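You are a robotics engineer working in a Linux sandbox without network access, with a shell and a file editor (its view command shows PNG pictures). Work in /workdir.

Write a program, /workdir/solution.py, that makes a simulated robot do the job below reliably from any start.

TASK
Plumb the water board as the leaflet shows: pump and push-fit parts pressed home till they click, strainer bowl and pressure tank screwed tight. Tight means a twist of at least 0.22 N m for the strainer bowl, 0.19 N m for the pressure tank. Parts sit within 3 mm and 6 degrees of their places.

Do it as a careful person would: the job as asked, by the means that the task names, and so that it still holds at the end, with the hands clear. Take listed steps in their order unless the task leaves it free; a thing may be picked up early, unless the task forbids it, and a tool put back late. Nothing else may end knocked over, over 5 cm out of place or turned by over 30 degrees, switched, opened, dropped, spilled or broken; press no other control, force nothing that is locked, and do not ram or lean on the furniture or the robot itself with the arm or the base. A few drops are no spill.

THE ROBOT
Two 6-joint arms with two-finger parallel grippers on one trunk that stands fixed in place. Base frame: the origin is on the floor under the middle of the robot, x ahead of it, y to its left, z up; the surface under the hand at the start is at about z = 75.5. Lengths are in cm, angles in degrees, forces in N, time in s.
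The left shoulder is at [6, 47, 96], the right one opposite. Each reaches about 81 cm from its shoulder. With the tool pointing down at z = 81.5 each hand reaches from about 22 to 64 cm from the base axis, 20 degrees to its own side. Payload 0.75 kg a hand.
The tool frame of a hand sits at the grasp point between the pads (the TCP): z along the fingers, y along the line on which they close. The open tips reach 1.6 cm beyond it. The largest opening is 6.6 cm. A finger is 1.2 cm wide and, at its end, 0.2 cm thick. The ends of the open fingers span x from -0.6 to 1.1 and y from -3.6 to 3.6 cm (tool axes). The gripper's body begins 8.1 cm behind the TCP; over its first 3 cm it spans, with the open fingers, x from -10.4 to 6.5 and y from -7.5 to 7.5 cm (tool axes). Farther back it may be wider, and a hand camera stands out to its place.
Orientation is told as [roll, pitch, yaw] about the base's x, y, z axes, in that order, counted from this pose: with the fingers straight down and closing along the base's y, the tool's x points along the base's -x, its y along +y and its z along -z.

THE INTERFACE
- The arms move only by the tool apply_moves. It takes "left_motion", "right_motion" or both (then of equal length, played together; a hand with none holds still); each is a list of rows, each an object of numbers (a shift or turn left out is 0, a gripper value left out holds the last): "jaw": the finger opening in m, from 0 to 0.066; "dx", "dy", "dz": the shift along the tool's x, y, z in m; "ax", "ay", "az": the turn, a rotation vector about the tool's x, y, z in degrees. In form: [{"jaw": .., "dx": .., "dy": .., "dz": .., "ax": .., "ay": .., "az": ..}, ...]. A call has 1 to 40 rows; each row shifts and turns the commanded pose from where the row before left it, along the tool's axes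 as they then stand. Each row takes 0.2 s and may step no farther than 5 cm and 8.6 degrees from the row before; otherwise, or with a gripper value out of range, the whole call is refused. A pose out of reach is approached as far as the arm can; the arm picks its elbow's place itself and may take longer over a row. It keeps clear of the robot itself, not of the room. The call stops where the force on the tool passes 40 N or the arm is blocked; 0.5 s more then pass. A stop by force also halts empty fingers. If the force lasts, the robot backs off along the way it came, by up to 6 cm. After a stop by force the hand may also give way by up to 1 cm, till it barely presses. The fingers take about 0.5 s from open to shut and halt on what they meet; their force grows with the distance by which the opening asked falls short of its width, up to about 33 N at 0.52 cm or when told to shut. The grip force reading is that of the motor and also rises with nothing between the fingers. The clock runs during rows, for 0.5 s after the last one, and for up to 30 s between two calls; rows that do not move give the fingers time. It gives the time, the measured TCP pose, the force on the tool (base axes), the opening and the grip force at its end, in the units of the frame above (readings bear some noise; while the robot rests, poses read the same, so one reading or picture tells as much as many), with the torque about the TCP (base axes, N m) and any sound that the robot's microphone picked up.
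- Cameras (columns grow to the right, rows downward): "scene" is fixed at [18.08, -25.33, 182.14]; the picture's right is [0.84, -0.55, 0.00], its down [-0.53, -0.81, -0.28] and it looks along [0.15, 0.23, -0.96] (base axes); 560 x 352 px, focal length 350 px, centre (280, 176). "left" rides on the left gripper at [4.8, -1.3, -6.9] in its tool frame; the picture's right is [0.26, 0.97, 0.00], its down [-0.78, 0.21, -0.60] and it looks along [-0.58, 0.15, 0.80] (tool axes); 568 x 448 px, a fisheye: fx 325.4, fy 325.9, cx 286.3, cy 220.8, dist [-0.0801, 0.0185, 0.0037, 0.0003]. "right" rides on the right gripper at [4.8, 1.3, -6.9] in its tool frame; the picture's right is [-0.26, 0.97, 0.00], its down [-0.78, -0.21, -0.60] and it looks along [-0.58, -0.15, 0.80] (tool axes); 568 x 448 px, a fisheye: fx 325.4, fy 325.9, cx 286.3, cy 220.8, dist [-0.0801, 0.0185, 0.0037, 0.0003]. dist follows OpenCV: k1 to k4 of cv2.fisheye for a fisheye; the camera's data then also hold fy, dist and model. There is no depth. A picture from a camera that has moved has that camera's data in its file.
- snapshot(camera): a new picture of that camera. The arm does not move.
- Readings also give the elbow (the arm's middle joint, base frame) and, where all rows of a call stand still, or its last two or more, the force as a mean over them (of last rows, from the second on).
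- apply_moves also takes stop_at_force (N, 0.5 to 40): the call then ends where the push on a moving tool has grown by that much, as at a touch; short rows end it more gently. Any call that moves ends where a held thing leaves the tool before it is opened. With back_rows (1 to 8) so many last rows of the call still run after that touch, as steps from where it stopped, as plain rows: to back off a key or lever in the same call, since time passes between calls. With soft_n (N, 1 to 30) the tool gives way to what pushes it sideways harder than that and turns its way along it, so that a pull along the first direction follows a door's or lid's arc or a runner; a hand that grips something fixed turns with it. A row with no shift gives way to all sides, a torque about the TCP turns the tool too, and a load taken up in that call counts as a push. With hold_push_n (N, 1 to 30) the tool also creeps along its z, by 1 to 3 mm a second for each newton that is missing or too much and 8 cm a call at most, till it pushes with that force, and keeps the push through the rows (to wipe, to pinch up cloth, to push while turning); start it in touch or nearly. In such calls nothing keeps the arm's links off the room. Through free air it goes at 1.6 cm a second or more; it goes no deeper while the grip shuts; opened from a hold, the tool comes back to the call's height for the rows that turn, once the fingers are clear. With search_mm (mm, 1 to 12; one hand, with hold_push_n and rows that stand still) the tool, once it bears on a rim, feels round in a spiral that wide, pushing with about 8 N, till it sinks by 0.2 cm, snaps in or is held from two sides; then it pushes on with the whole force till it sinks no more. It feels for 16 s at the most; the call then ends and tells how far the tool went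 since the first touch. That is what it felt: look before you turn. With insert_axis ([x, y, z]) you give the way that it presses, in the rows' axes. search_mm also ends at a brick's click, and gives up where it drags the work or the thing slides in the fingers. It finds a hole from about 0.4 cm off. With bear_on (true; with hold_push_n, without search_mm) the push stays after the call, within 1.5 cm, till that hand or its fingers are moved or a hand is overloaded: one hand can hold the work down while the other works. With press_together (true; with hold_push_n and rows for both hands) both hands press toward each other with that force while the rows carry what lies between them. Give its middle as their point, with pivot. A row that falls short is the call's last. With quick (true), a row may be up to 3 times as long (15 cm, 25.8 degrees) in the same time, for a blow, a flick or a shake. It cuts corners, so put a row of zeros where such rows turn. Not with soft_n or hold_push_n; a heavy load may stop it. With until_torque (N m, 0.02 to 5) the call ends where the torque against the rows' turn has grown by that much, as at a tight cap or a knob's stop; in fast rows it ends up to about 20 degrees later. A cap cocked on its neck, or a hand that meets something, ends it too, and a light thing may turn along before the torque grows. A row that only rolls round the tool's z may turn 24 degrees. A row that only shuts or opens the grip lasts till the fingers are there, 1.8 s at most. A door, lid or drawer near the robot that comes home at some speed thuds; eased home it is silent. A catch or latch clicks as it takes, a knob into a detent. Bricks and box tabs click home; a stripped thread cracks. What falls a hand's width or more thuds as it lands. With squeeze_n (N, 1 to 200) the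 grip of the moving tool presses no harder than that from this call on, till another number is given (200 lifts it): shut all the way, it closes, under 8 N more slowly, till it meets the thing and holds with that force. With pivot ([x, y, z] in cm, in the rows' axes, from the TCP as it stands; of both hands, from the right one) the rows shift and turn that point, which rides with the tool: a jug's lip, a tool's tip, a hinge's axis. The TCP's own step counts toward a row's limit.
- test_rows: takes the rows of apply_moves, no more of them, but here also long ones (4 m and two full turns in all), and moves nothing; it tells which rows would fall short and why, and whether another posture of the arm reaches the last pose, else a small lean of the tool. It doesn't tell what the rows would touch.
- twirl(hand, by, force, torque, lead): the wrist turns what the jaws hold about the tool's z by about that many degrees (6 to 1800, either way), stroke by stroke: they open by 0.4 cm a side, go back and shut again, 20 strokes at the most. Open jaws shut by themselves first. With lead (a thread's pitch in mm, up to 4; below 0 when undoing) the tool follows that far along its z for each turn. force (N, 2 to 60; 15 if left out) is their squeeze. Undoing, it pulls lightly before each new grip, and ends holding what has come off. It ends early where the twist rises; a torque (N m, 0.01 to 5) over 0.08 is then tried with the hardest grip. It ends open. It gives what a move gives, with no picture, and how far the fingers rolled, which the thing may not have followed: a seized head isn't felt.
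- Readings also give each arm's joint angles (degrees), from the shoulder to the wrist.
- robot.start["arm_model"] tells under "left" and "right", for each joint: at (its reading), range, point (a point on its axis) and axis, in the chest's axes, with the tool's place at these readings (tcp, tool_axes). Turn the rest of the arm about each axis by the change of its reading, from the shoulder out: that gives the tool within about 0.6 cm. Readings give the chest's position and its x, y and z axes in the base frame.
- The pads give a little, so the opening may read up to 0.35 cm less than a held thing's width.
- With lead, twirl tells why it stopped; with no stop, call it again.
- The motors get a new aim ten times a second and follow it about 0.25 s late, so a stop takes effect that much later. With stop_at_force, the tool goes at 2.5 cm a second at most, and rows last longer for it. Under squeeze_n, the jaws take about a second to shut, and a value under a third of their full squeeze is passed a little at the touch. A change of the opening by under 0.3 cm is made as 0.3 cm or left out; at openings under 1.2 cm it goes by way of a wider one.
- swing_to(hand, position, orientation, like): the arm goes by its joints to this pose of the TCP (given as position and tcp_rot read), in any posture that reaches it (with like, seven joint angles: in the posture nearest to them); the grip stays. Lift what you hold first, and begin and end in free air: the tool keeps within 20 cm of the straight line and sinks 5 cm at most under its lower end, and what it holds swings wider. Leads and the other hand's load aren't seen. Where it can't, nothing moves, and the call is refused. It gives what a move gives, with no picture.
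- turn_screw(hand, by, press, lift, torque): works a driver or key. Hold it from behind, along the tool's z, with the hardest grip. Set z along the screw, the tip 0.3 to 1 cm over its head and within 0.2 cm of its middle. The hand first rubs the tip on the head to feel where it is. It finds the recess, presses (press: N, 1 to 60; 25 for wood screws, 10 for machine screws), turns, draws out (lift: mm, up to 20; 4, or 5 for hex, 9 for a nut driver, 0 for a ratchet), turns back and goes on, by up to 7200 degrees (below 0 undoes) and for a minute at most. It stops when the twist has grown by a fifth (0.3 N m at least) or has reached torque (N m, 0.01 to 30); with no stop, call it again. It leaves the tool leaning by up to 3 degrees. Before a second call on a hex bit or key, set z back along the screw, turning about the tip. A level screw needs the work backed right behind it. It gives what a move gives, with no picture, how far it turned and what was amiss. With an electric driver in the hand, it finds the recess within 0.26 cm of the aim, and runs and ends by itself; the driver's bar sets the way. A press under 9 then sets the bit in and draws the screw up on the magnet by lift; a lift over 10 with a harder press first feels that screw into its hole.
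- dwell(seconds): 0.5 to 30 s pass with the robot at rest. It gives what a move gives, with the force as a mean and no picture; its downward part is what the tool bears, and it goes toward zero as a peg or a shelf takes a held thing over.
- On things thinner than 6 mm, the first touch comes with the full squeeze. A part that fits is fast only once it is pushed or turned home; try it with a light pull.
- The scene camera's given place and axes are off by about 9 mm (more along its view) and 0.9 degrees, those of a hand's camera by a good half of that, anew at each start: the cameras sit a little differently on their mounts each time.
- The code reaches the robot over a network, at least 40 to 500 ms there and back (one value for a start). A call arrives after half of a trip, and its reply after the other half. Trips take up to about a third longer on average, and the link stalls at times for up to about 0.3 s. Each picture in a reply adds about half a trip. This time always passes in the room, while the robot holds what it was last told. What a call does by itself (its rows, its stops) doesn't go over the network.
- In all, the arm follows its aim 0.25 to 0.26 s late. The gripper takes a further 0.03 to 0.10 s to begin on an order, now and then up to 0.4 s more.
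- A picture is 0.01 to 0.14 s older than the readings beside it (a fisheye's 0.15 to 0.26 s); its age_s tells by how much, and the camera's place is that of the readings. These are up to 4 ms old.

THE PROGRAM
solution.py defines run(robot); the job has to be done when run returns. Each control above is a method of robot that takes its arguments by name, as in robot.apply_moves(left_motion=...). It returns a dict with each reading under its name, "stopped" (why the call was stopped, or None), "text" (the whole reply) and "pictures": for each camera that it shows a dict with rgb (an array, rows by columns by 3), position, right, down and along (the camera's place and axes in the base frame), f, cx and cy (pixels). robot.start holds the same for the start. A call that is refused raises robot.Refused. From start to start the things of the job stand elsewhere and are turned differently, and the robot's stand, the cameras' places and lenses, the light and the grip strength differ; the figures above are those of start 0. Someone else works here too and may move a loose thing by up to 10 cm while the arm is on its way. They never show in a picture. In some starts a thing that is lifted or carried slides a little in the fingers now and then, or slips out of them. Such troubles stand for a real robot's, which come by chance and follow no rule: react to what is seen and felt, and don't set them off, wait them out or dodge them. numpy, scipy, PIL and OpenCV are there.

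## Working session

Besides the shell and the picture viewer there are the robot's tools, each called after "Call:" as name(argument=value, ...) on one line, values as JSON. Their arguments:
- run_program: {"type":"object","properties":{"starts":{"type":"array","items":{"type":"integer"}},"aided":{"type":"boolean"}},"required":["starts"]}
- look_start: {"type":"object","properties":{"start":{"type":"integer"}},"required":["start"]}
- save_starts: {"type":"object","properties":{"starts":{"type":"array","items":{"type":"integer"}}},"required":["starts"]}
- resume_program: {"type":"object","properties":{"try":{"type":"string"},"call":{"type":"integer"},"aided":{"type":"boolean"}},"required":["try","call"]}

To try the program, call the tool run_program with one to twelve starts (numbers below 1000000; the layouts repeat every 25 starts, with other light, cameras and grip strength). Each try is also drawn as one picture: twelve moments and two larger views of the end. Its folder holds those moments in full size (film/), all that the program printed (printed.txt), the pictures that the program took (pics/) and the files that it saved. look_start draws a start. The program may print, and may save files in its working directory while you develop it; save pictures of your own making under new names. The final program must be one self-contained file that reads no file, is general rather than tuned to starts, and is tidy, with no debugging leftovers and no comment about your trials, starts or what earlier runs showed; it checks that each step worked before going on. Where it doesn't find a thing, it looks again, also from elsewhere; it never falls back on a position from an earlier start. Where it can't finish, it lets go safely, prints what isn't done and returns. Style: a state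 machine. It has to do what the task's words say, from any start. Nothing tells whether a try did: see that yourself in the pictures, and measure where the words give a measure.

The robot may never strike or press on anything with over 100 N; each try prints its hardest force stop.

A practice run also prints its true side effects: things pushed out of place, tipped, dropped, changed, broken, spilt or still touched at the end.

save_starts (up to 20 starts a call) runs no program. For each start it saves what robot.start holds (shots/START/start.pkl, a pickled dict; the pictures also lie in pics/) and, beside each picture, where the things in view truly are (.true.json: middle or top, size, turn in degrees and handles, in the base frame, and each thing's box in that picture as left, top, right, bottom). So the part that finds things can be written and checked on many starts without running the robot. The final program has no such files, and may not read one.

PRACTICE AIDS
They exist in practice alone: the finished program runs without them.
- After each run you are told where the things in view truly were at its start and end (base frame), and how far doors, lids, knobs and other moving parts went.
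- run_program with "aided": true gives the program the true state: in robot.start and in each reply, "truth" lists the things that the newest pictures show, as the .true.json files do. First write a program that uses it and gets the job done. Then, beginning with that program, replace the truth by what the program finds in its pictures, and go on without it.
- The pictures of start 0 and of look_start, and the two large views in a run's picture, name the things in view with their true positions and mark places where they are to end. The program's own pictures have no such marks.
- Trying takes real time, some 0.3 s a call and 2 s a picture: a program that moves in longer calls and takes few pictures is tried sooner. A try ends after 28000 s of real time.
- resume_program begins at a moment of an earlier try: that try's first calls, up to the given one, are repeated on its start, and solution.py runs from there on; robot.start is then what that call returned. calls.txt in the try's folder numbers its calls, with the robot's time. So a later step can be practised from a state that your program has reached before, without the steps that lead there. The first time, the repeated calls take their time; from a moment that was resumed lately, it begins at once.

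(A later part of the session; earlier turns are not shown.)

```bash
cd /workdir && wc -l src/* && cat solution.py && cat src/70_job.py
```

```text
    23 src/00_head.py
     2 src/05_trace.py
   121 src/10_math.py
   201 src/20_solids.py
   155 src/30_parts.py
   161 src/35_jobs.py
   209 src/40_fit.py
   213 src/50_arm.py
   279 src/55_rig.py
   227 src/60_eyes.py
   220 src/62_find.py
   332 src/65_plan.py
   614 src/70_job.py
  2757 total
import sys; sys.path.insert(0,'/workdir/dev')
from exp import run
# ---------------------------------------------------------------- the job

# Where each camera looks in the survey: x, y to its own side, tilt, heading and roll.
SURVEY = np.array([(44, 2, 10, 0, 0), (31, 14, 0, 0, -30), (44, 22, 30, 45, 70), (29, 33, 0, 0, 0), (29, 52, 0, 0, 30),
                   (49, 42, 0, 0, 0), (66, 33, 15, 0, 0), (64, 12, 30, -25, -45), (57, -2, 32, 5, 10)])
UNSEEN = Body('unseen', Shape([box((22, 95), (-75, 75), (TABLE, 88.5), WOOD)]), np.eye(4))
PATIENCE = 12                            # setbacks with one part before the job is given up
DIPS = 9                                 # tries at a seat's mouth before the grip is thought over
THREAD = 800                             # degrees that a thread takes at least
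TWIST = 0.4                              # N m at which a thread is left


class Lost(Trouble):
    """The part isn't where it was believed to be."""


class Job:
    """The state machine. Each state is a method that returns the next one."""

    def __init__(self, robot):
        self.rig = Rig(robot)
        self.eyes = Eyes(self.rig)
        self.board = self.eyes.board
        self.planner = Planner(self.rig, self.board)
        self.parts = make_parts()
        self.stands = Body('rack', rack_shape()), Body('holder', holder_shape())
        self.part = self.parts[0]
        self.arm = self.source = self.way = self.seat = self.hold = self.swing = self.last_seen = self.trouble = None
        self.rounds, self.watched, self.dips, self.beside = 0, False, 0, np.zeros(2)

    def step(self, state):
        try:
            return state()
        except (Trouble, self.rig.robot.Refused) as trouble:
            trace('TROUBLE', str(trouble)[:150])
            print(f'Setback at the {self.part.name}: {trouble}')
            self.trouble = trouble
            self.part.setbacks += 1
            if state == self.finish:
                return None
            return self.recover if self.part.setbacks <= PATIENCE else self.finish

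    # -- finding things

    def look_round(self):
        """Views of the whole table, from other places each time."""
        rig, views, random = self.rig, [], np.random.default_rng(self.rounds)
        self.rounds += 1
        with rig.minding(UNSEEN):
            for arm in (rig.right, rig.left):
                views.append(self.eyes.view(arm))
                changes = random.normal(size=SURVEY.shape) * (2, 4, 5, 15, 20) * (self.rounds > 1)
                for x, y, tilt, swung, roll in SURVEY + changes:
                    target = np.array([x, -arm.sign * y, RACK_TOP])
                    look = (turn(Z, heading(target - arm.shoulder) + arm.sign * swung) @ turn(Y, -tilt)
                            @ pose(FINGERS_DOWN) @ turn(Z, arm.sign * roll))
                    posture = arm.solve(shift(target) @ look @ shift(-arm.mount[:3, 3] - 30 * SIGHT))
                    if arm.slack(posture) > 1 and rig.gaps(arm.balls(posture, OPEN), [UNSEEN]) > 1.5:
                        with contextlib.suppress(NoWay):
                            rig.travel(arm, posture, OPEN)
                            views.append(self.eyes.view(arm))
                rig.park(arm)
        return views

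    def look_at(self, place):
        """Views of a place from five sides."""
        rig, views, target = self.rig, [], np.r_[place[:2], RACK_TOP + 1]
        arm = min(rig.arms, key=lambda arm: norm(arm.shoulder - target))
        side = turn(Z, 137.5 * self.part.setbacks)[:3, 0]

        def merit(sights):
            used = sum(4 * np.exp(-(angle(sights, target - view.position) / 25) ** 2) for view in views)
            return norm(sights) / 8 + unit(sights) @ (3 * Z + side) + used

        space = Body('unseen', Shape([upright(0, 0, -3, 1.5 * self.part.shape.reach, 11, WOOD)]), shift(target))
        with rig.minding(space):
            for _ in range(5):
                with contextlib.suppress(NoWay):
                    rig.travel(arm, self.planner.viewpoint(arm, target, (23, 28, 34), merit, [space], 6), OPEN)
                    views.append(self.eyes.view(arm))
        return views

    def survey(self):
        """Looks over the whole table, and finds everything that isn't fitted yet."""
        views = self.look_round()
        if not self.rig.bodies:
            self.eyes.orient(views)
        self.rig.bodies = known = [self.board, Body('wall', wall_shape(), self.board.pose)]
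        known += [part for part in self.parts if part.fitted or part.entered]
        rack, holder = self.stands
        survey = Survey(views, known)
        for stand, x, y, z in ((rack, 0, 32, RACK_TOP), (holder, 11, -34, RACK_TOP),
                               (Body('leaflet', leaflet_shape()), 24, 0, TABLE)):
            survey.find_stand(stand, shift(*(self.board.position[:2] + (x, y)), z))
            known.append(stand)
        for part in self.parts:
            if part not in known and any(survey.find_at_home(part, home) for home in homes(part, rack, holder)):
                known.append(part)
        for sure, span in ((0.25, 25), (0.25, 11), (0, 25)):
            survey = Survey(views, known, span)
            for part in sorted(self.parts, key=lambda part: -part.shape.reach):
                if part not in known and survey.find_part(part) > part.faint + sure:
                    known.append(part)
        missing = [part for part in self.parts if part not in known]
        for part in missing:
            part.pose = None
        known += missing
        return self.survey if missing and self.rounds < 2 else self.choose

    def locate(self):
        """Looks for the part round where it last was: on its stand, lying about, or in its seat."""
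        part = self.part
        if part.pose is not None:
            self.last_seen, part.pose = part.middle, None
        if self.last_seen is None:
            return self.survey
        views = self.look_at(self.last_seen)
        survey = Survey(views, [body for body in self.rig.bodies if body.pose is not None])
        if not any(survey.find_at_home(part, home) for home in homes(part, *self.stands)):
            share, lying = survey.find_part(part), part.pose
            if self.seat is not None and self.eyes.spot_seated(part, views, self.seat) > max(share, part.faint):
                return self.judge
            part.pose = lying if share > part.faint + 0.1 else None
        if part.pose is None:
            return self.survey
        trace('located', part.middle)
        if norm(part.middle - self.last_seen) > 1:
            part.bar = part.faint
        return self.pick

    def choose(self):
        """Turns to the first part that isn't fitted yet."""
        waiting = [part for part in self.parts if not part.fitted]
        if not waiting:
            return self.finish
        if waiting[0] is not self.part:
            self.part, self.seat, self.last_seen = waiting[0], None, None
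            for arm in self.rig.arms:
                arm.tried = []
        return self.regrip if self.part.entered else self.pick

    # -- getting hold of a part

    def take(self, arm, grip, handle):
        """Closes the hand on the part with this grip, looking twice on the way."""
        part, rig, giver = self.part, self.rig, self.rig.other(arm)
        trace('take', arm.side, handle=handle, at=part.middle, tilt=angle(part.pose[:3, 2], Z))
        arm.tried.append(part.pose @ grip)
        rig.travel(arm, arm.solve(backed(part.pose @ grip, APPROACH, handle.rise)), handle.opening)
        level = part.middle[2]
        for reach in (1.4, 0.5):
            view, before = self.eyes.view(arm), part.pose
            if giver.load:
                options = translations(grid(*3 * [steps(reach / 2, reach / 6)])) @ part.pose
                share = self.eyes.spot(part, [view], options, tied(part, shift(part.middle), 2, reach / 3))
            else:
                share = self.eyes.spot_standing(part, view, reach, level)
            if share < part.bar * (1 if reach > 1 else 0.7):
                part.pose, part.bar = before, 0.7 * part.bar
                raise Lost(f'the {part.name} is not in its place')
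            if giver.load:
                giver.grip = inverse(part.pose) @ giver.tool
            if reach > 1:
                rig.line(arm, backed(part.pose @ grip, 3.2, handle.rise), 0.15)
        axis = unit((part.pose @ grip)[:3, 2] - handle.rise * Z)
        rig.settle(arm, backed(part.pose @ grip, 2.6, handle.rise), axis=axis, within=0.15)
        if rig.creep(arm, part.pose @ grip, PAD, axis, 0.9):
            rig.settle(arm, part.pose @ grip, axis=axis, within=0.1, tries=3)
        elif norm((part.pose @ grip - arm.tool)[:3, 3]) > 0.45:
            raise Lost(f'the fingers met something at the {part.name}')
        miss = offset(grip @ shift(PAD), inverse(part.pose) @ arm.tool @ shift(PAD))
        rig.grip(arm, *part.pinch)
        trace('gripped', miss=miss, width=arm.width, wanted=handle.diameter, lean=angle(grip[:3, 2], -Z), tilt=angle(axis, -Z), q=arm.joints)
        if not part.holds(arm.width, handle) or handle.use != SHIFT and arm.width < handle.diameter - 0.4:
            raise Lost(f'the fingers missed the {part.name}')
        closing, square = grip[:3, 1], np.cross(grip[:3, 1], handle.axis)
        miss -= np.r_[square * (miss[:3] @ square), closing * (miss[3:] @ closing)]
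        giver.load, arm.load, arm.handle, arm.grip = None, part, handle, nudged(grip @ shift(PAD), miss) @ shift(-PAD)
        self.arm, arm.bias, part.leans = arm, np.eye(4), False

    def let_go(self, arm):
        """Opens the fingers a little and draws the hand back."""
        arm.load = None
        self.rig.grip(arm, min(arm.width + 1.1, OPEN))
        self.rig.line(arm, arm.tool @ shift(0, 0, -APPROACH / 2), 0.15)

    def pick(self):
        if self.part.pose is None:
            raise Lost(f'the {self.part.name} has not been seen')
        self.take(*self.planner.pick_for(self.part))
        self.source, self.part.turned = self.part.pose, 0
        return self.lift

    def lift(self):
        if self.is_at_seat():
            self.draw_out()
        self.rig.line(self.arm, shift(0, 0, HOVER + 1) @ self.arm.tool, 0.08)
        return self.inspect

    def inspect(self):
        """Looks how the part lies in the hand, and decides how to go on with it."""
        arm, part = self.arm, self.part
        self.eyes.spot_held(arm, [self.eyes.view(arm)], arm.tool, 0.6)
        self.way = self.planner.way_on(arm, arm.grip, arm.handle, Outlook(self.planner, part))
        trace('way', self.way.kind, self.way.cost, lean=angle(arm.grip[:3, 2], -Z), w=arm.width)
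        return {'fix': self.align, 'pass': self.hand_over, 'lay': self.set_down, None: self.put_back}[self.way.kind]

    def hand_over(self):
        giver, grips = self.arm, self.part.grips
        self.rig.travel(giver, giver.solve(self.way.place @ giver.grip))
        self.eyes.spot_held(giver, [self.eyes.view(giver)], giver.tool, 0.6)
        self.take(self.rig.other(giver), grips.poses[self.way.index], grips.handles[self.way.index])
        self.let_go(giver)
        self.rig.line(giver, giver.tool @ shift(0, 0, -APPROACH / 2))
        return self.inspect

    def lay(self, place):
        """Lowers the part to this pose or till it touches down, and lets go."""
        arm, tool = self.arm, place @ self.arm.grip
        self.rig.travel(arm, arm.solve(shift(0, 0, HOVER) @ tool))
        self.rig.creep(arm, shift(0, 0, -0.3) @ tool, PAD, -Z, 0.9)
        trace('laid', miss=offset(tool, arm.tool), F=arm.force)
        self.part.pose = place
        self.let_go(arm)

    def set_down(self):
        """Lays the part where it can be picked up better."""
        self.lay(self.way.place)
        return self.again

    def again(self):
        self.part.setbacks += 1
        return self.pick if self.part.setbacks <= PATIENCE else self.finish

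    def put_back(self):
        self.lay(self.source)
        raise Lost(f'the {self.part.name} could not be used as it was held')

    # -- bringing it to its seat

    def height(self):
        """How far the part is above its seat."""
        return self.part.position[2] - self.seat[2, 3]

    def aside(self):
        """How far the part is beside its seat."""
        return self.part.position[:2] - self.seat[:2, 3]

    def is_at_seat(self):
        return self.seat is not None and self.part.pose is not None and norm(self.aside()) < 1.5

    def is_in(self):
        """Whether the part stands upright in its seat's mouth."""
        part = self.part
        return (self.is_at_seat() and norm(self.aside()) < 0.35 and -0.8 < self.height() < part.depth - part.sink
                and angle(part.pose[:3, 2], Z) < 8)

    def has_clicked(self):
        return self.part.joint == 'push' and self.is_at_seat() and 'snap' in self.rig.heard

    def over(self, height):
        """The tool's pose with the part so far above its seat."""
        return shift(*self.beside, height) @ self.seat @ self.arm.grip

    @property
    def foot(self):
        """The part's lower end, in the tool frame."""
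        return inverse(self.arm.grip)[:3, 3]

    def watch(self, across):
        """Has the other camera look on from the side, as squarely across this direction as it can."""
        other, across = self.rig.other(self.arm), unit(across * (1, 1, 0))

        def merit(sights):
            return norm(sights) / 6 + 4 * (unit(sights) @ across) ** 2 + 8 * unit(sights)[:, 2] ** 2

        with contextlib.suppress(NoWay):
            mouth = self.seat[:3, 3] + (self.part.depth + 0.5) * Z
            self.rig.travel(other, self.planner.viewpoint(other, mouth, (14, 18, 23, 29, 36), merit, [self.part]), OPEN)
            self.watched = True

    def measure(self, reach, twice=False):
        """Finds the held part's pose against the board with both cameras, the other one from one side or from two."""
        arm, other, views = self.arm, self.rig.other(self.arm), []
        if self.rig.is_parked(other) or not self.watched:
            self.watch(np.cross(self.over(0)[:3, 1], Z))
        if twice:
            first, tool = self.eyes.view(other), arm.tool
            self.watch(first.position - self.seat[:3, 3])
            views = [first] * bool(apart(tool, arm.tool)[0] < 0.1)
        views = [self.eyes.view(arm), self.eyes.view(other), *views]
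        views = [view for view in views if self.eyes.anchor(view) or view.arm is arm]
        hand = views[0].pose @ inverse(arm.mount)
        arm.grip = arm.grip @ inverse(arm.bias)
        seen = self.eyes.spot_held(arm, views, hand, reach)
        arm.bias = inverse(hand) @ arm.tool
        arm.grip = arm.grip @ arm.bias
        arm.follow()
        return seen

    def align(self):
        """Holds the part over its seat."""
        arm, self.seat = self.arm, self.way.place
        self.watched, self.dips, self.beside, self.rig.heard = False, 0, np.zeros(2), ''
        arm.tried.append(self.over(0))
        self.rig.travel(arm, arm.solve(self.over(self.part.depth + HOVER)))
        arm.bias = np.eye(4)
        self.measure(0.8)
        if arm.slack(arm.solve(self.over(0))) < 0:
            raise NoWay(f'the seat is out of reach as the {self.part.name} is held')
        return self.drop if self.part.joint == 'drop' else self.dip

    def draw_out(self):
        """Pulls the part clear of its seat. A steady pull doesn't wedge it as a straight move would."""
        for force in (3, 5, 8, 12, 16):
            if self.height() < self.part.depth + 0.1:
                self.rig.bear(self.arm, self.arm.tool, -force, self.foot)
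                self.show(f'drawn {force}')

    def hover(self, height, twice=False):
        """Holds the part still so far over its seat, and measures where it truly is."""
        self.rig.line(self.arm, self.over(height), 0.1)
        self.rig.settle(self.arm, self.over(height), self.foot, within=0.2, tries=2)
        self.measure(0.4, twice)

    def dip(self):
        """Tries the part at its seat's mouth.

        After a miss it aims a little to the side on which the part went down, and later farther round each time.
        """
        arm, part, rig, count = self.arm, self.part, self.rig, max(self.dips - 2, 0)
        lowest = np.clip(part.pose[:2, 2], -0.07, 0.07) * (self.dips > 0)
        self.draw_out()
        if self.dips == DIPS:
            raise Trouble(f'the {part.name} does not go in')
        self.hover(part.depth + 1.1, twice=self.dips > 0 or part.broad)
        self.dips += 1
        self.beside = lowest + 0.09 * np.sqrt(count) * turn(Z, 137.5 * count + 90 * part.setbacks)[:2, 0]
        mouth, arc = self.over(part.depth), unit(arm.arc(part.position))
        rig.line(arm, shift(-0.55 * arc) @ mouth, 0.08)
        rig.settle(arm, shift(-0.4 * arc) @ mouth, self.foot, arc)
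        self.show(f'over {self.dips}')
        rig.sink(arm, self.foot, self.height() - part.depth + 0.2)
        self.show('touch')
        return self.enter

    def enter(self):
        """Leans on the part till all its lower end is in the seat's mouth. A broad one may tip in the fingers."""
        arm, part = self.arm, self.part
        for force in (3, 6, 6):
            self.rig.bear(arm, self.over(self.height() - 0.1), force, self.foot)
            self.show('dipped')
            if self.has_clicked():
                return self.press
            if norm(self.aside()) > 0.6:
                break
            if part.broad and self.height() < part.depth - part.sink:
                seen = self.measure(0.5)
                self.show('seen')
                if not seen and self.dips < 3 or angle(part.pose[:3, 2], Z) > 4:
                    break
            if carry(part.pose, part.sole)[:, 2].max() < self.seat[2, 3] + part.depth - part.sink:
                return {'push': self.press, 'set': self.settle_in, 'screw': self.start_thread}[part.joint]
        return self.dip

    def show(self, tag):
        trace(tag, h=self.height(), xy=self.aside(), tilt=offset(self.seat, self.part.pose)[:3], F=self.arm.force,
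              T=self.arm.torque, w=self.arm.width, s=self.rig.heard)

    # -- fixing it

    def pushes(self):
        """Forces and tilts to try in turn: ever harder, then rocking a part that may be wedged, then hardest."""
        for force in (9, 16, 22, 28):
            yield force, np.eye(4)
        centre = self.seat[:3, 3] + self.part.depth / 2 * Z
        for way in (0, 180, 90, 270, 45, 225):
            tilt = turn_about(centre, turn(Z, way)[:3, 0], 2 if self.part.broad else 3.5)
            yield from ((6, tilt), (27, tilt))
        for force in (6, 35, 42, 50):
            yield force, np.eye(4)

    def press(self):
        """Pushes till the part clicks. After a force stop only a brisk push gets farther."""
        arm, part, rig, halted = self.arm, self.part, self.rig, False
        part.entered = False
        rig.park(rig.other(arm))
        for force, tilt in self.pushes():
            if self.has_clicked() or self.height() < -0.8 or norm(self.aside()) > 0.8:
                break
            try:
                rig.bear(arm, tilt @ self.over(min(self.height() - 0.1, 0.3)), force, self.foot,
                         1.0 if halted and force > 30 else 0.15)
            except Halted:
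                halted = True
                trace('halted')
            self.show(f'F{force}')
        rig.bear(arm, arm.tool, 0, self.foot, 0.4)
        if not self.has_clicked():
            raise Trouble(f'the {part.name} did not click')
        return self.done

    def drop(self):
        """Centres a ring just over its neck, where the fingers can't follow, and lets it fall."""
        for height in (1.2, 0.6):
            self.hover(self.part.depth + height)
        self.rig.settle(self.arm, self.over(self.part.depth), self.foot, tries=7)
        self.show('in')
        return self.release

    def settle_in(self):
        """Lowers a part that only rests in its seat. One that has tipped on the rim would topple if let go."""
        self.rig.creep(self.arm, self.over(0.1), self.foot, -Z, 0.4)
        self.show('in')
        self.measure(0.6)
        self.show('seen in')
        return self.release if self.is_in() else self.dip

    def release(self):
        """Lets go, and looks whether the part lies in its seat."""
        arm, part = self.arm, self.part
        self.let_go(arm)
        views = [self.eyes.view(each) for each in (arm, self.rig.other(arm))]
        views = [view for view in views if self.eyes.anchor(view) or view.arm is arm]
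        share = self.eyes.spot_seated(part, views, self.seat)
        self.show('rests')
        if share < part.faint:
            raise Lost(f'the {part.name} does not lie in its seat')
        return self.judge

    def judge(self):
        """Goes on with a part that was seen lying free in its seat, or askew on it."""
        if self.is_in():
            return self.regrip if self.part.joint in ('push', 'screw') else self.done
        self.part.leans = True
        return self.again

    def swing_to(self, spin, **options):
        """Turns the hand round the seat's axis to the spin, which counts from the grip's own."""
        arm, centre = self.arm, self.seat[:3, 3]
        spins = np.linspace(self.spin(), spin, int(abs(spin - self.spin()) / 8) + 2)[1:]
        hold = shift(0, 0, arm.tool[2, 3] - self.hold[2, 3]) @ self.hold if arm.load else self.hold
        self.rig.move(arm, arm.solve(turn_about(centre, Z, spins) @ hold), **options)

    def spin(self):
        middle = sum(self.swing) / 2
        return middle + wrap(heading((self.arm.tool @ inverse(self.hold))[:3, 0]) - middle)

    def stroke(self, spin, pace):
        """Turns the part towards the spin; tells whether its twist stopped the hand."""
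        start = self.spin()
        try:
            self.swing_to(spin, pace=pace, push=3, until_torque=TWIST)
            return False
        except Twisted:
            return True
        finally:
            self.part.turned += start - self.spin()
            self.show(f'turned {self.part.turned:.0f}')

    def start_thread(self):
        """Turns the part in a little, and tries with a light pull whether its thread has caught."""
        arm, part, rig = self.arm, self.part, self.rig
        rig.park(rig.other(arm))
        self.hold = self.over(0.4)
        self.swing = self.planner.swing_range(arm, self.hold, self.seat[:3, 3])
        trace('swing', *map(int, self.swing))
        part.entered = True
        self.stroke(max(self.swing[0], -120), 0.6)
        before = self.height()
        rig.bear(arm, arm.tool, -np.clip(0.8 / arm.softness(part.position, Z), 4, 9), self.foot)
        self.show('pulled')
        if self.height() - before < 0.3:
            return self.screw
        part.entered, part.turned = False, 0
        self.draw_out()
        rig.line(arm, shift(0, 0, part.depth + 1.3 - self.height()) @ arm.tool, 0.1)
        self.swing_to(0)
        return self.dip

    def screw(self):
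        """Turns the part stroke by stroke, till it stops the hand and proves tight."""
        part, proofs, limit = self.part, 0, self.part.turned + 2000
        idle = 0.1 + 0.4 * norm(self.hold[:2, 2])
        while proofs < (1 if part.turned > THREAD else 3):
            if part.turned > limit:
                raise Trouble(f'the {part.name} does not get tight')
            if self.spin() - self.swing[0] < 25:
                self.wind_back()
            late = part.turned + self.spin() - self.swing[0] > THREAD
            stopped = self.stroke(self.swing[0], 0.5 if late else 1.0)
            if not stopped and not late:
                idle = max(idle, self.arm.torque[2])
            proofs = proofs + 1 if stopped and self.is_tight(idle) else 0
        return self.done

    def is_tight(self, idle):
        """Turns on in short steps with a new grip; tells whether the twist rises well over that of idle turning."""
        self.wind_back(max(self.swing[0] + 30 - self.spin(), 5))
        for _ in range(4):
            self.swing_to(self.spin() - 7, pace=0.4, push=3)
            self.part.turned += 7
            self.show(f'tried {idle:.2f}')
            if self.arm.torque[2] > idle + TWIST:
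                return True
        return False

    def wind_back(self, by=360):
        """Opens the fingers, turns them back and takes hold again."""
        arm, part, rig = self.arm, self.part, self.rig
        rig.bear(arm, arm.tool, 0, self.foot, 0.3)
        arm.load, part.pose = None, shift(0, 0, 0.4) @ self.seat
        rig.grip(arm, min(arm.handle.diameter + 1.1, OPEN))
        spin = min(self.spin() + by, self.swing[1])
        self.swing_to(spin, pace=2.5 if self.hold[2, 2] < -0.97 else 1.0)
        rig.settle(arm, turn_about(self.seat[:3, 3], Z, spin) @ self.hold, within=0.12, tries=2)
        rig.grip(arm, *part.pinch)
        if not part.holds(arm.width, arm.handle):
            raise Lost(f'the {part.name} has left its thread')
        arm.load, arm.grip = part, inverse(part.pose) @ arm.tool

    def regrip(self):
        """Takes a new hold of a part that stands in its seat's mouth or on its thread."""
        part = self.part
        part.pose = shift(0, 0, np.clip(self.height(), 0, part.depth)) @ self.seat
        part.entered, part.leans = True, False
        costs = {arm: self.planner.pick_costs(arm, part, part.pose, part.grips) + fixing
                 for arm, fixing in Outlook(self.planner, part).fixing.items()}
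        arm = min(costs, key=lambda arm: costs[arm].min())
        index = costs[arm].argmin()
        if np.isinf(costs[arm][index]):
            raise NoWay(f'the {part.name} is out of reach in its seat')
        self.take(arm, part.grips.poses[index], part.grips.handles[index])
        self.beside = self.aside()
        return self.start_thread if part.joint == 'screw' else self.press

    def done(self):
        self.part.fitted, self.part.pose = True, self.seat
        if self.arm.load:
            self.let_go(self.arm)
        return self.choose

    # -- setbacks and the end

    def holding(self):
        """The arm that still has the part between its fingers, if any."""
        for arm in self.rig.arms:
            if arm.load:
                self.rig.grip(arm, *self.part.pinch)
                if self.part.holds(arm.width, arm.handle):
                    return arm
                arm.load = None
        return None

    def withdraw(self, arm):
        """Frees an empty hand that may be touching something."""
        if self.rig.room(arm) < 1.5:
            with contextlib.suppress(Trouble):
                self.let_go(arm)

    def recover(self):
        """Goes on with the part if it is still in hand; else frees the hands and looks for it."""
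        part, rig = self.part, self.rig
        if self.has_clicked() and not part.fitted:
            return self.done
        part.entered &= not isinstance(self.trouble, Lost)
        holder = None if part.entered or part.fitted else self.holding()
        for arm in rig.arms:
            arm.trim = np.zeros(6)
            if arm is not holder:
                arm.load = None
                self.withdraw(arm)
                with contextlib.suppress(NoWay):
                    rig.park(arm)
        if not holder:
            return self.choose if part.fitted or part.entered else self.locate
        self.arm = holder
        if self.is_at_seat() and -0.8 < self.height() < part.depth - part.sink and part.setbacks % 3:
            return self.look_again
        return self.lift if rig.room(holder) < 2 else self.inspect

    def look_again(self):
        """Measures a part that is part way in. One that is stuck deep in its socket gets a new grip there."""
        part = self.part
        if self.measure(0.8, twice=True) and self.is_in() and part.joint == 'push' and self.height() < part.depth / 2:
            part.entered = True
            self.let_go(self.arm)
            return self.regrip
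        return self.enter

    def finish(self):
        """Lays down what is still in hand, and takes the hands away."""
        part = self.part
        with contextlib.suppress(Trouble):
            self.arm = None if part.entered or part.fitted else self.holding()
            if self.arm:
                self.lift()
                way = self.planner.resting_place(self.arm, self.arm.grip, self.arm.width, Outlook(self.planner, part))
                self.lay(way.place if way.kind else self.source)
        for arm in self.rig.arms:
            if not arm.load or part.entered:
                self.withdraw(arm)
        for arm in sorted(self.rig.arms, key=lambda arm: arm is self.arm):
            with contextlib.suppress(Trouble):
                self.rig.park(arm)


def run(robot):
    job = Job(robot)
    state = job.survey
    while state:
        state = job.step(state)
    waiting = [part.name for part in job.parts if not part.fitted]
    print(f"Not done: {', '.join(waiting)} ({job.trouble})." if waiting else 'The water board is plumbed.')
```

```bash
cd /workdir && cat src/65_plan.py
```

```text
# ---------------------------------------------------------------- choosing grips and viewpoints

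APPROACH, HOVER = 6.5, 3.0               # free way before a grip, and over a seat's mouth
SIGHT = unit((-0.3, 0, 0.95))            # a line of sight that the fingers leave free, in the tool frame
LOOKS = np.array([turn(Z, h) @ turn(Y, -tilt) @ pose(FINGERS_DOWN) @ turn(Z, roll)
                  for tilt in (0, 15, 30, 45, 58) for h in (range(-90, 91, 18) if tilt else [0])
                  for roll in (0, 45, -45, 90, -90, 180)])
MEETING = np.array([36.0, 0.0, 100.0])
TUMBLES = np.array([pose(r, MEETING) for r in Rotation.random(600, random_state=0).as_matrix()])
GRAZE = -0.12                            # how far the hand's padded outline may reach into things, if it must
BENT = 50                                # degrees of the elbow under which friction reads like a hard push
HANDING, LAYING = 9, 12                  # the cost of a handover, and of laying a part down

# A way to go on with a held part: where the part is to be brought, and with which grip the other hand takes it there.
Way = collections.namedtuple('Way', 'cost kind place index')


def stretch(joints):
    return (np.maximum(75 - joints[..., 2], 0) / 24) ** 2


def awkwardness(joints):
    """A cost for postures that are stretched out, twisted or near a joint's limit; infinite out of reach."""
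    slack = Arm.slack(joints)
    cost = 10 / np.maximum(slack, 1) + np.abs(joints[..., 3]) / 90 + np.abs(joints[..., 5]) / 200 + stretch(joints)
    return np.where(slack > 1.5, cost, np.inf)


def tightness(gaps, least=GRAZE):
    """A cost for passing close by something; high for grazing it, and infinite for a gap under the least."""
    return np.where(gaps > 0.03, 1.5 / (np.maximum(gaps, 0) + 0.25), np.where(gaps > least, 15 - 60 * gaps, np.inf))


def backed(tools, distance, rise=0):
    """Poses so far back from these, and higher by rise for each centimetre."""
    moved = tools @ shift(0, 0, -distance)
    moved[..., 2, 3] += distance * rise
    return moved


def floor_gaps(tools, width):
    """How high the hand stays over the level z = 0."""
    balls = placed(tools, hand_balls(width))
    return (balls[..., 2] - balls[..., 3]).min(-1)


def strokes(reachable):
    """How many spins in a row can be reached when turning clockwise from each spin."""
    counts, going = np.zeros(reachable.shape), reachable.copy()
    for k in range(1, len(SPINS)):
        going &= np.roll(reachable, k, -1)
        counts += going
    return counts


class Planner:
    """Finds ways to hold and to see things that are in reach and keep clear."""

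    def __init__(self, rig, board):
        self.rig, self.board = rig, board

    def efforts(self, arm, tools, widths, moves, skip, push=0, least=GRAZE):
        """The cost of pushing down so hard at each tool pose, with the hand also passing through the moves from it."""
        joints = arm.solve(tools)
        leads = COMPLIANCE[1] * push * norm(tools[:, :2, 3] - arm.shoulder[:2]) / 100
        costs, gaps = awkwardness(joints + leads[:, None] * SHOULDER), np.full(len(tools), 3.0)
        stages = [joints] + [arm.solve(moved) for moved in moves]
        for stage in stages[1:]:
            costs[(arm.slack(stage) < -1) | (np.abs(stage - joints).max(-1) > 50)] = np.inf
        for stage in stages:
            for width in np.unique(widths):
                chosen = np.flatnonzero(np.isfinite(costs) & (widths == width) & (gaps > least))
                if len(chosen):
                    gaps[chosen] = np.minimum(gaps[chosen], self.rig.gaps(arm.balls(stage[chosen], width), skip))
        return costs + tightness(gaps, least) + arm.staleness(tools)

    def pick_costs(self, arm, part, place, grips, least=GRAZE, wanted=True):
        """The cost of taking the part from a place with each of the wanted grips."""
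        costs = np.where(wanted, grips.costs, np.inf)
        valid = np.isfinite(costs)
        tools = place @ grips.poses[valid]
        moves = [backed(tools, back, grips.rises[valid]) for back in (APPROACH / 2, APPROACH)]
        moves.append(shift(0, 0, HOVER + 1) @ tools)
        costs[valid] += (self.efforts(arm, tools, grips.openings[valid], moves, [part], least=least)
                         + angle(tools[:, :3, 2], -Z) / 60)
        return costs

    def odd_grips(self, arm, part, handle, roll):
        """Breeds grips that are shallow, slanted or off the handle's middle, for a part in a tight spot."""
        random = np.random.default_rng(part.setbacks)
        low, high = np.transpose([(0, 360), (0, 180), sorted((0.25, handle.bite)), (-handle.slide, handle.slide),
                                  handle.slant, (-0.27, 0.27), (0, 1)])

        def poses(genes):
            return grip_poses(handle, *genes.T[:2], roll, *genes.T[2:6])

        def variant(bite, _, slant, shove, rise):
            skew = 5 * round(abs(slant - np.mean(handle.slant)) / 5)
            width = handle.diameter / np.cos(np.radians(skew)) + 1.1 * np.tan(np.radians(skew))
            cost = handle.cost + 1 + skew / 12 + 3 * abs(handle.bite - bite) + 2 * abs(shove) + rise
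            use = SHIFT if skew > 5 else handle.use
            return handle._replace(diameter=width, cost=cost, use=use, play=0.8, rise=rise)

        genes = low + (high - low) * random.random((40000, 7)) ** (1, 1, 3, 1, 1, 1, 1)
        tools = part.pose @ poses(genes)
        genes = genes[(tools[:, 2, 2] < -0.3) & np.isfinite(awkwardness(arm.solve(tools)))][:1000]
        for spread in (0.3, 0.25, 0.2, 0.15, 0.1, 0.05, 0):
            grips = Grips(part, poses(genes), [variant(*each[2:]) for each in genes])
            if not spread or not len(genes):
                return grips
            best = genes[cheapest(self.pick_costs(arm, part, part.pose, grips, -1.2), 25)]
            young = np.repeat(best, 8, 0)
            young += spread * np.r_[25, 25, (high - low)[2:]] * random.normal(size=young.shape)
            young[:, 2:] = np.clip(young[:, 2:], low[2:], high[2:])
            genes = np.vstack([best, young])

    def fixing_costs(self, arm, part, grips, widths):
        """The cost of fixing the part with each grip, at each of the spins that its seat allows."""
        spins = np.arange(0, 360, 360 / part.folds if part.folds else 10 if part.joint == 'screw' else 5)
        seats = self.board.pose @ part.seat @ turn(Z, spins)
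        tools = (seats @ grips[:, None]).reshape(-1, 4, 4)
        above = shift(0, 0, part.depth + HOVER) @ tools
        if part.joint == 'drop':
            tools = shift(0, 0, part.depth + 0.5) @ tools
        moves = [tools @ shift(0, 0, -APPROACH / 2), above]
        widths = np.minimum(np.repeat(widths, len(seats)) + 0.8, OPEN)
        costs = self.efforts(arm, tools, widths, moves, [part], part.push).reshape(len(grips), len(seats))
        joints = arm.solve(tools).reshape(costs.shape + (6,))
        costs += stretch(joints) / 2
        if part.joint == 'screw':
            elbows = np.where(np.isfinite(costs), joints[..., 2], 0)
            counts = strokes(elbows > np.clip(elbows.max(1, keepdims=True) - 12, 0, BENT))
            costs = np.where(counts >= 3, costs + 50 / (counts + 1), np.inf)
        lean = angle(grips[:, :3, 2], -Z)[:, None]
        return costs + (lean / 35) ** 2 + (lean / 55) ** 8, seats

    def ways_on(self, arm, grip, handle, outlook):
        """Yields the ways to go on from a grip, the simplest first. Each comes after the least that it can cost."""
        part = outlook.part
        yield 0
        if handle.use == FIX:
            costs, places = self.fixing_costs(arm, part, grip[None], [handle.diameter])
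            yield Way(costs.min(), 'fix', places[costs.argmin()], None)
        if handle.use != SHIFT:
            yield HANDING + 4
            yield self.passing(arm, part, grip, handle.diameter, outlook.fixing[self.rig.other(arm)] + HANDING)
        yield LAYING + 6
        yield self.resting_place(arm, grip, handle.diameter, outlook)
        if handle.use != SHIFT:
            yield 2 * HANDING + 8
            yield self.passing(arm, part, grip, handle.diameter, outlook.passing[self.rig.other(arm)] + HANDING)

    def way_on(self, *held, limit=np.inf, depth=4):
        """The cheapest way on, if there is one under the limit among the first few kinds."""
        best = Way(limit, None, None, None)
        for way in self.ways_on(*held):
            if isinstance(way, Way):
                best = min(best, way, key=lambda each: each.cost)
            elif way >= best.cost or (depth := depth - 1) < 0:
                break
        return best

    def pick_for(self, part):
        """The arm, the grip and the handle to pick the part up with, minding what has to follow."""
        outlook, picks, best = Outlook(self, part), [], (np.inf, None, None, None)
        for arm in self.rig.arms:
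            costs = self.pick_costs(arm, part, part.pose, part.grips)
            totals = costs + outlook.fixing[arm]
            if totals.min() < best[0]:
                best = totals.min(), arm, part.grips, totals.argmin()
            picks += [(costs[k], arm, part.grips, k) for k in varied(costs, 30)]
        if min([pick[0] for pick in picks], default=np.inf) > 7:
            for arm, handle, roll in itertools.product(self.rig.arms, part.handles, (0, 180)):
                grips = self.odd_grips(arm, part, handle, roll)
                costs = self.pick_costs(arm, part, part.pose, grips)
                picks += [(costs[k], arm, grips, k) for use in (FIX, PASS, SHIFT)
                          for k in cheapest(np.where(grips.uses == use, costs, np.inf), 1)]
        for rank, (cost, arm, grips, index) in enumerate(sorted(picks, key=lambda pick: pick[0])):
            way = self.way_on(arm, grips.poses[index], grips.handles[index], outlook, limit=best[0] - cost,
                              depth=4 if rank < (16 if best[0] > 40 else 4) else 2)
            if way.kind:
                best = cost + way.cost, arm, grips, index
        if best[1] is None:
            raise Trouble(f'no grip on the {part.name} is in reach')
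        _, arm, grips, index = best
        return arm, grips.poses[index], grips.handles[index]

    def passing(self, giver, part, grip, width, costs):
        """The best handover, given what each grip will cost the taker afterwards."""
        taker, grips, best = self.rig.other(giver), part.grips, Way(np.inf, None, None, None)
        costs = costs + grips.beside(grip, width, costs < costs.min() + 12)
        giving = awkwardness(giver.solve(TUMBLES @ grip))
        places, giving = TUMBLES[np.isfinite(giving)], giving[np.isfinite(giving)]
        for index in cheapest(costs, 25):
            tools = places @ grips.poses[index]
            taking = awkwardness(taker.solve(tools)) + awkwardness(taker.solve(tools @ shift(0, 0, -APPROACH)))
            total = costs[index] + giving + taking / 2 + taker.staleness(tools)
            for k in cheapest(np.where(total < best.cost, total, np.inf), 3):
                first = giver.balls(giver.solve(places[k] @ grip), width)
                second = taker.balls(taker.solve(tools[k]), width)
                if self.rig.gaps(np.vstack([first, second]), [part]) > 1.5 and ball_gaps(first[-8:], second[-8:]) > 1:
                    best = Way(total[k], 'pass', places[k], index)
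                    break
        return best

    def swing_range(self, arm, tool, axis_point):
        """How far the open hand can turn each way from this pose, round an upright axis."""
        ends = []
        for way in (-1, 1):
            angles = way * np.arange(0, 340, 5)
            joints = arm.solve(turn_about(axis_point, Z, angles) @ tool)
            gaps = self.rig.gaps(arm.balls(joints, min(arm.handle.diameter + 1.1, OPEN)), [arm.load])
            free = (arm.slack(joints) > 4) & (gaps > 0.15) & (joints[:, 2] > min(BENT, joints[0, 2] - 10))
            free = free[1:] & (np.abs(np.diff(joints, axis=0)).max(1) < 20)
            ends.append(angles[np.cumprod(free).sum()])
        return ends

    def resting_place(self, arm, grip, width, outlook):
        """The best place on the table or the board to lay the part down, for a better grip afterwards."""
        rig, part, grips, best = self.rig, outlook.part, outlook.part.grips, Way(np.inf, None, None, None)
        spots = carry(self.board.pose, grid(np.arange(-11, 17, 2.5), np.arange(-54, 55, 2.5), [0]))
        spots[:, 2] = np.where(self.board.distance(spots - Z, 1.0) < 0, BOARD_TOP, TABLE)
        spots = spots[rig.gaps(np.c_[spots + 2 * Z, np.zeros(len(spots))][:, None], [part]) > 1.9]
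        handy = np.minimum(*(norm(spots[:, :2] - each.shoulder[:2] - (32, 20 * each.sign)) for each in rig.arms))
        worst = min(costs.min() for costs in outlook.fixing.values()) + 3 * HANDING + handy / 8
        for rest in resting_poses(part):
            rests = rest @ turn(Z, np.arange(part.folds) * 360 / part.folds if part.folds else SPINS)
            rest = rests[floor_gaps(rests @ grip, width + 1).argmax()]
            if floor_gaps(rest @ grip, width + 1) < -0.3 or carry(rest, part.shape.middle)[2] > 5:
                continue
            places, hopes = translations(spots)[:, None] @ turn(Z, np.arange(0, 360, 30)) @ rest, worst[:, None]
            for taker, costs in outlook.onward.items():
                costs = costs + tightness(floor_gaps(rest @ grips.poses, grips.openings.max())) + 2
                for index in varied(costs, 20):
                    hopes = np.minimum(hopes, costs[index] + awkwardness(taker.solve(places @ grips.poses[index])))
            if not part.folds and abs(rest[2, 2]) > 0.99:
                hopes = hopes.min(1, keepdims=True)
            costs = LAYING + awkwardness(arm.solve(places @ grip)) + arm.staleness(places @ grip)
            hopes = costs + hopes
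            for k in zip(*np.unravel_index(cheapest(hopes.ravel(), 600), hopes.shape)):
                if hopes[k] < best.cost - 1 and self.has_room(arm, part, places[k], grip, width):
                    cost = costs[k] + min(worst[k[0]], outlook.prospect(places[k]))
                    best = min(best, Way(cost, 'lay', places[k], None), key=lambda way: way.cost)
        return best

    def has_room(self, arm, part, place, grip, width):
        """Whether the part can be laid at the place, clear of other things and of the board's edge."""
        marks = carry(place, part.shape.marks)
        feet = marks[marks[:, 2] < marks[:, 2].min() + 1.2]
        over_board = self.board.distance(np.c_[feet[:, :2], np.full(len(feet), BOARD_TOP - 1)], 1.0) < 0
        return (over_board.all() == over_board.any()
                and self.rig.gaps(np.c_[marks + 2 * Z, np.zeros(len(marks))], [part]) > 1.8
                and self.rig.gaps(arm.balls(arm.solve(shift(Z) @ place @ grip), width + 1), [part]) > 0.4)

    def viewpoint(self, arm, target, distances, merit, skip=(), clear=3):
        """A posture whose camera has a free view of the target. merit gives a cost for lines of sight.

        Things within clear of the target may be in the way.
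        """
        other = self.rig.other(arm)
        looks = turn(Z, heading(target - arm.shoulder)) @ LOOKS
        tools = np.concatenate([shift(target) @ looks @ shift(-arm.mount[:3, 3] - d * SIGHT) for d in distances])
        joints = arm.solve(tools)
        sights = target - carry(tools, arm.mount[:3, 3])
        costs = awkwardness(joints) + np.abs(joints - arm.joints).max(1) / 150 + merit(sights)
        for chosen in np.array_split(cheapest(costs, 240), 6):
            if len(chosen):
                lengths = np.linspace(clear, norm(sights[chosen]) - 3, 10).T
                lines = target - unit(sights[chosen])[:, None] * lengths[..., None]
                lines = np.concatenate([lines, np.zeros(lines.shape[:2] + (1,))], -1)
                free = np.minimum(self.rig.gaps(lines, skip), ball_gaps(lines, other.balls(other.joints, other.width)))
                room = self.rig.clearance(arm, joints[chosen], OPEN)
                total = costs[chosen] + tightness(free) + tightness(room - 2.2) / 2
                if np.isfinite(total.min()):
                    return joints[chosen[total.argmin()]]
        raise NoWay(f'no free view for the {arm.side} camera')


class Outlook:
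    """What the rest of the way to its seat costs with a part, for each arm and each of the part's grips."""

    def __init__(self, planner, part):
        self.planner, self.part, self.fixing, self.prospects = planner, part, {}, {}
        grips = part.grips
        for arm in planner.rig.arms:
            costs = np.where(grips.uses == FIX, grips.costs, np.inf)[::grips.stride]
            valid = np.flatnonzero(np.isfinite(costs))
            chosen = valid * grips.stride
            costs[valid] += planner.fixing_costs(arm, part, grips.poses[chosen], grips.widths[chosen])[0].min(1)
            self.fixing[arm] = np.repeat(costs, grips.stride)

    def passing(self):
        """The costs if the part is handed over, and fixed by the other arm."""
        grips, result = self.part.grips, {}
        for taker, fixing in self.fixing.items():
            costs = np.full(len(fixing), np.inf)
            for k in varied(fixing, 3):
                beside = grips.beside(grips.poses[k], grips.widths[k])
                costs = np.minimum(costs, HANDING + grips.costs + beside + fixing[k])
            result[self.planner.rig.other(taker)] = np.repeat(costs.reshape(-1, grips.stride).min(1), grips.stride)
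        return result

    def onward(self):
        """The costs by the best means: fixing the part, handing it over, or laying it down once more."""
        return {arm: np.min([costs, self.passing[arm] + 4, self.part.grips.costs + LAYING + 6 + costs.min()], 0)
                for arm, costs in self.fixing.items()}

    def prospect(self, place):
        """The cost of taking the part from a place, and of the rest of the way."""
        part = self.part
        key = (place[:3, 0 if part.folds else 2:].round(2) + 0.0).tobytes()
        if key not in self.prospects:
            sample = np.arange(len(part.grips.poses)) % 3 == 0
            self.prospects[key] = min(
                np.min(costs + self.planner.pick_costs(arm, part, place, part.grips, wanted=sample & (costs < np.inf)))
                for arm, costs in self.onward.items())
        return self.prospects[key]


def cheapest(costs, count):
    """Indices of the lowest finite costs."""
    order = np.argsort(costs)[:count]
    return order[np.isfinite(costs[order])]


def varied(costs, count):
    """Indices of the cheapest grips, no two of which differ in their spin alone."""
    spins = costs.reshape(-1, len(SPINS))
    kinds = cheapest(spins.min(1), count)
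    return kinds * len(SPINS) + spins[kinds].argmin(1)
```

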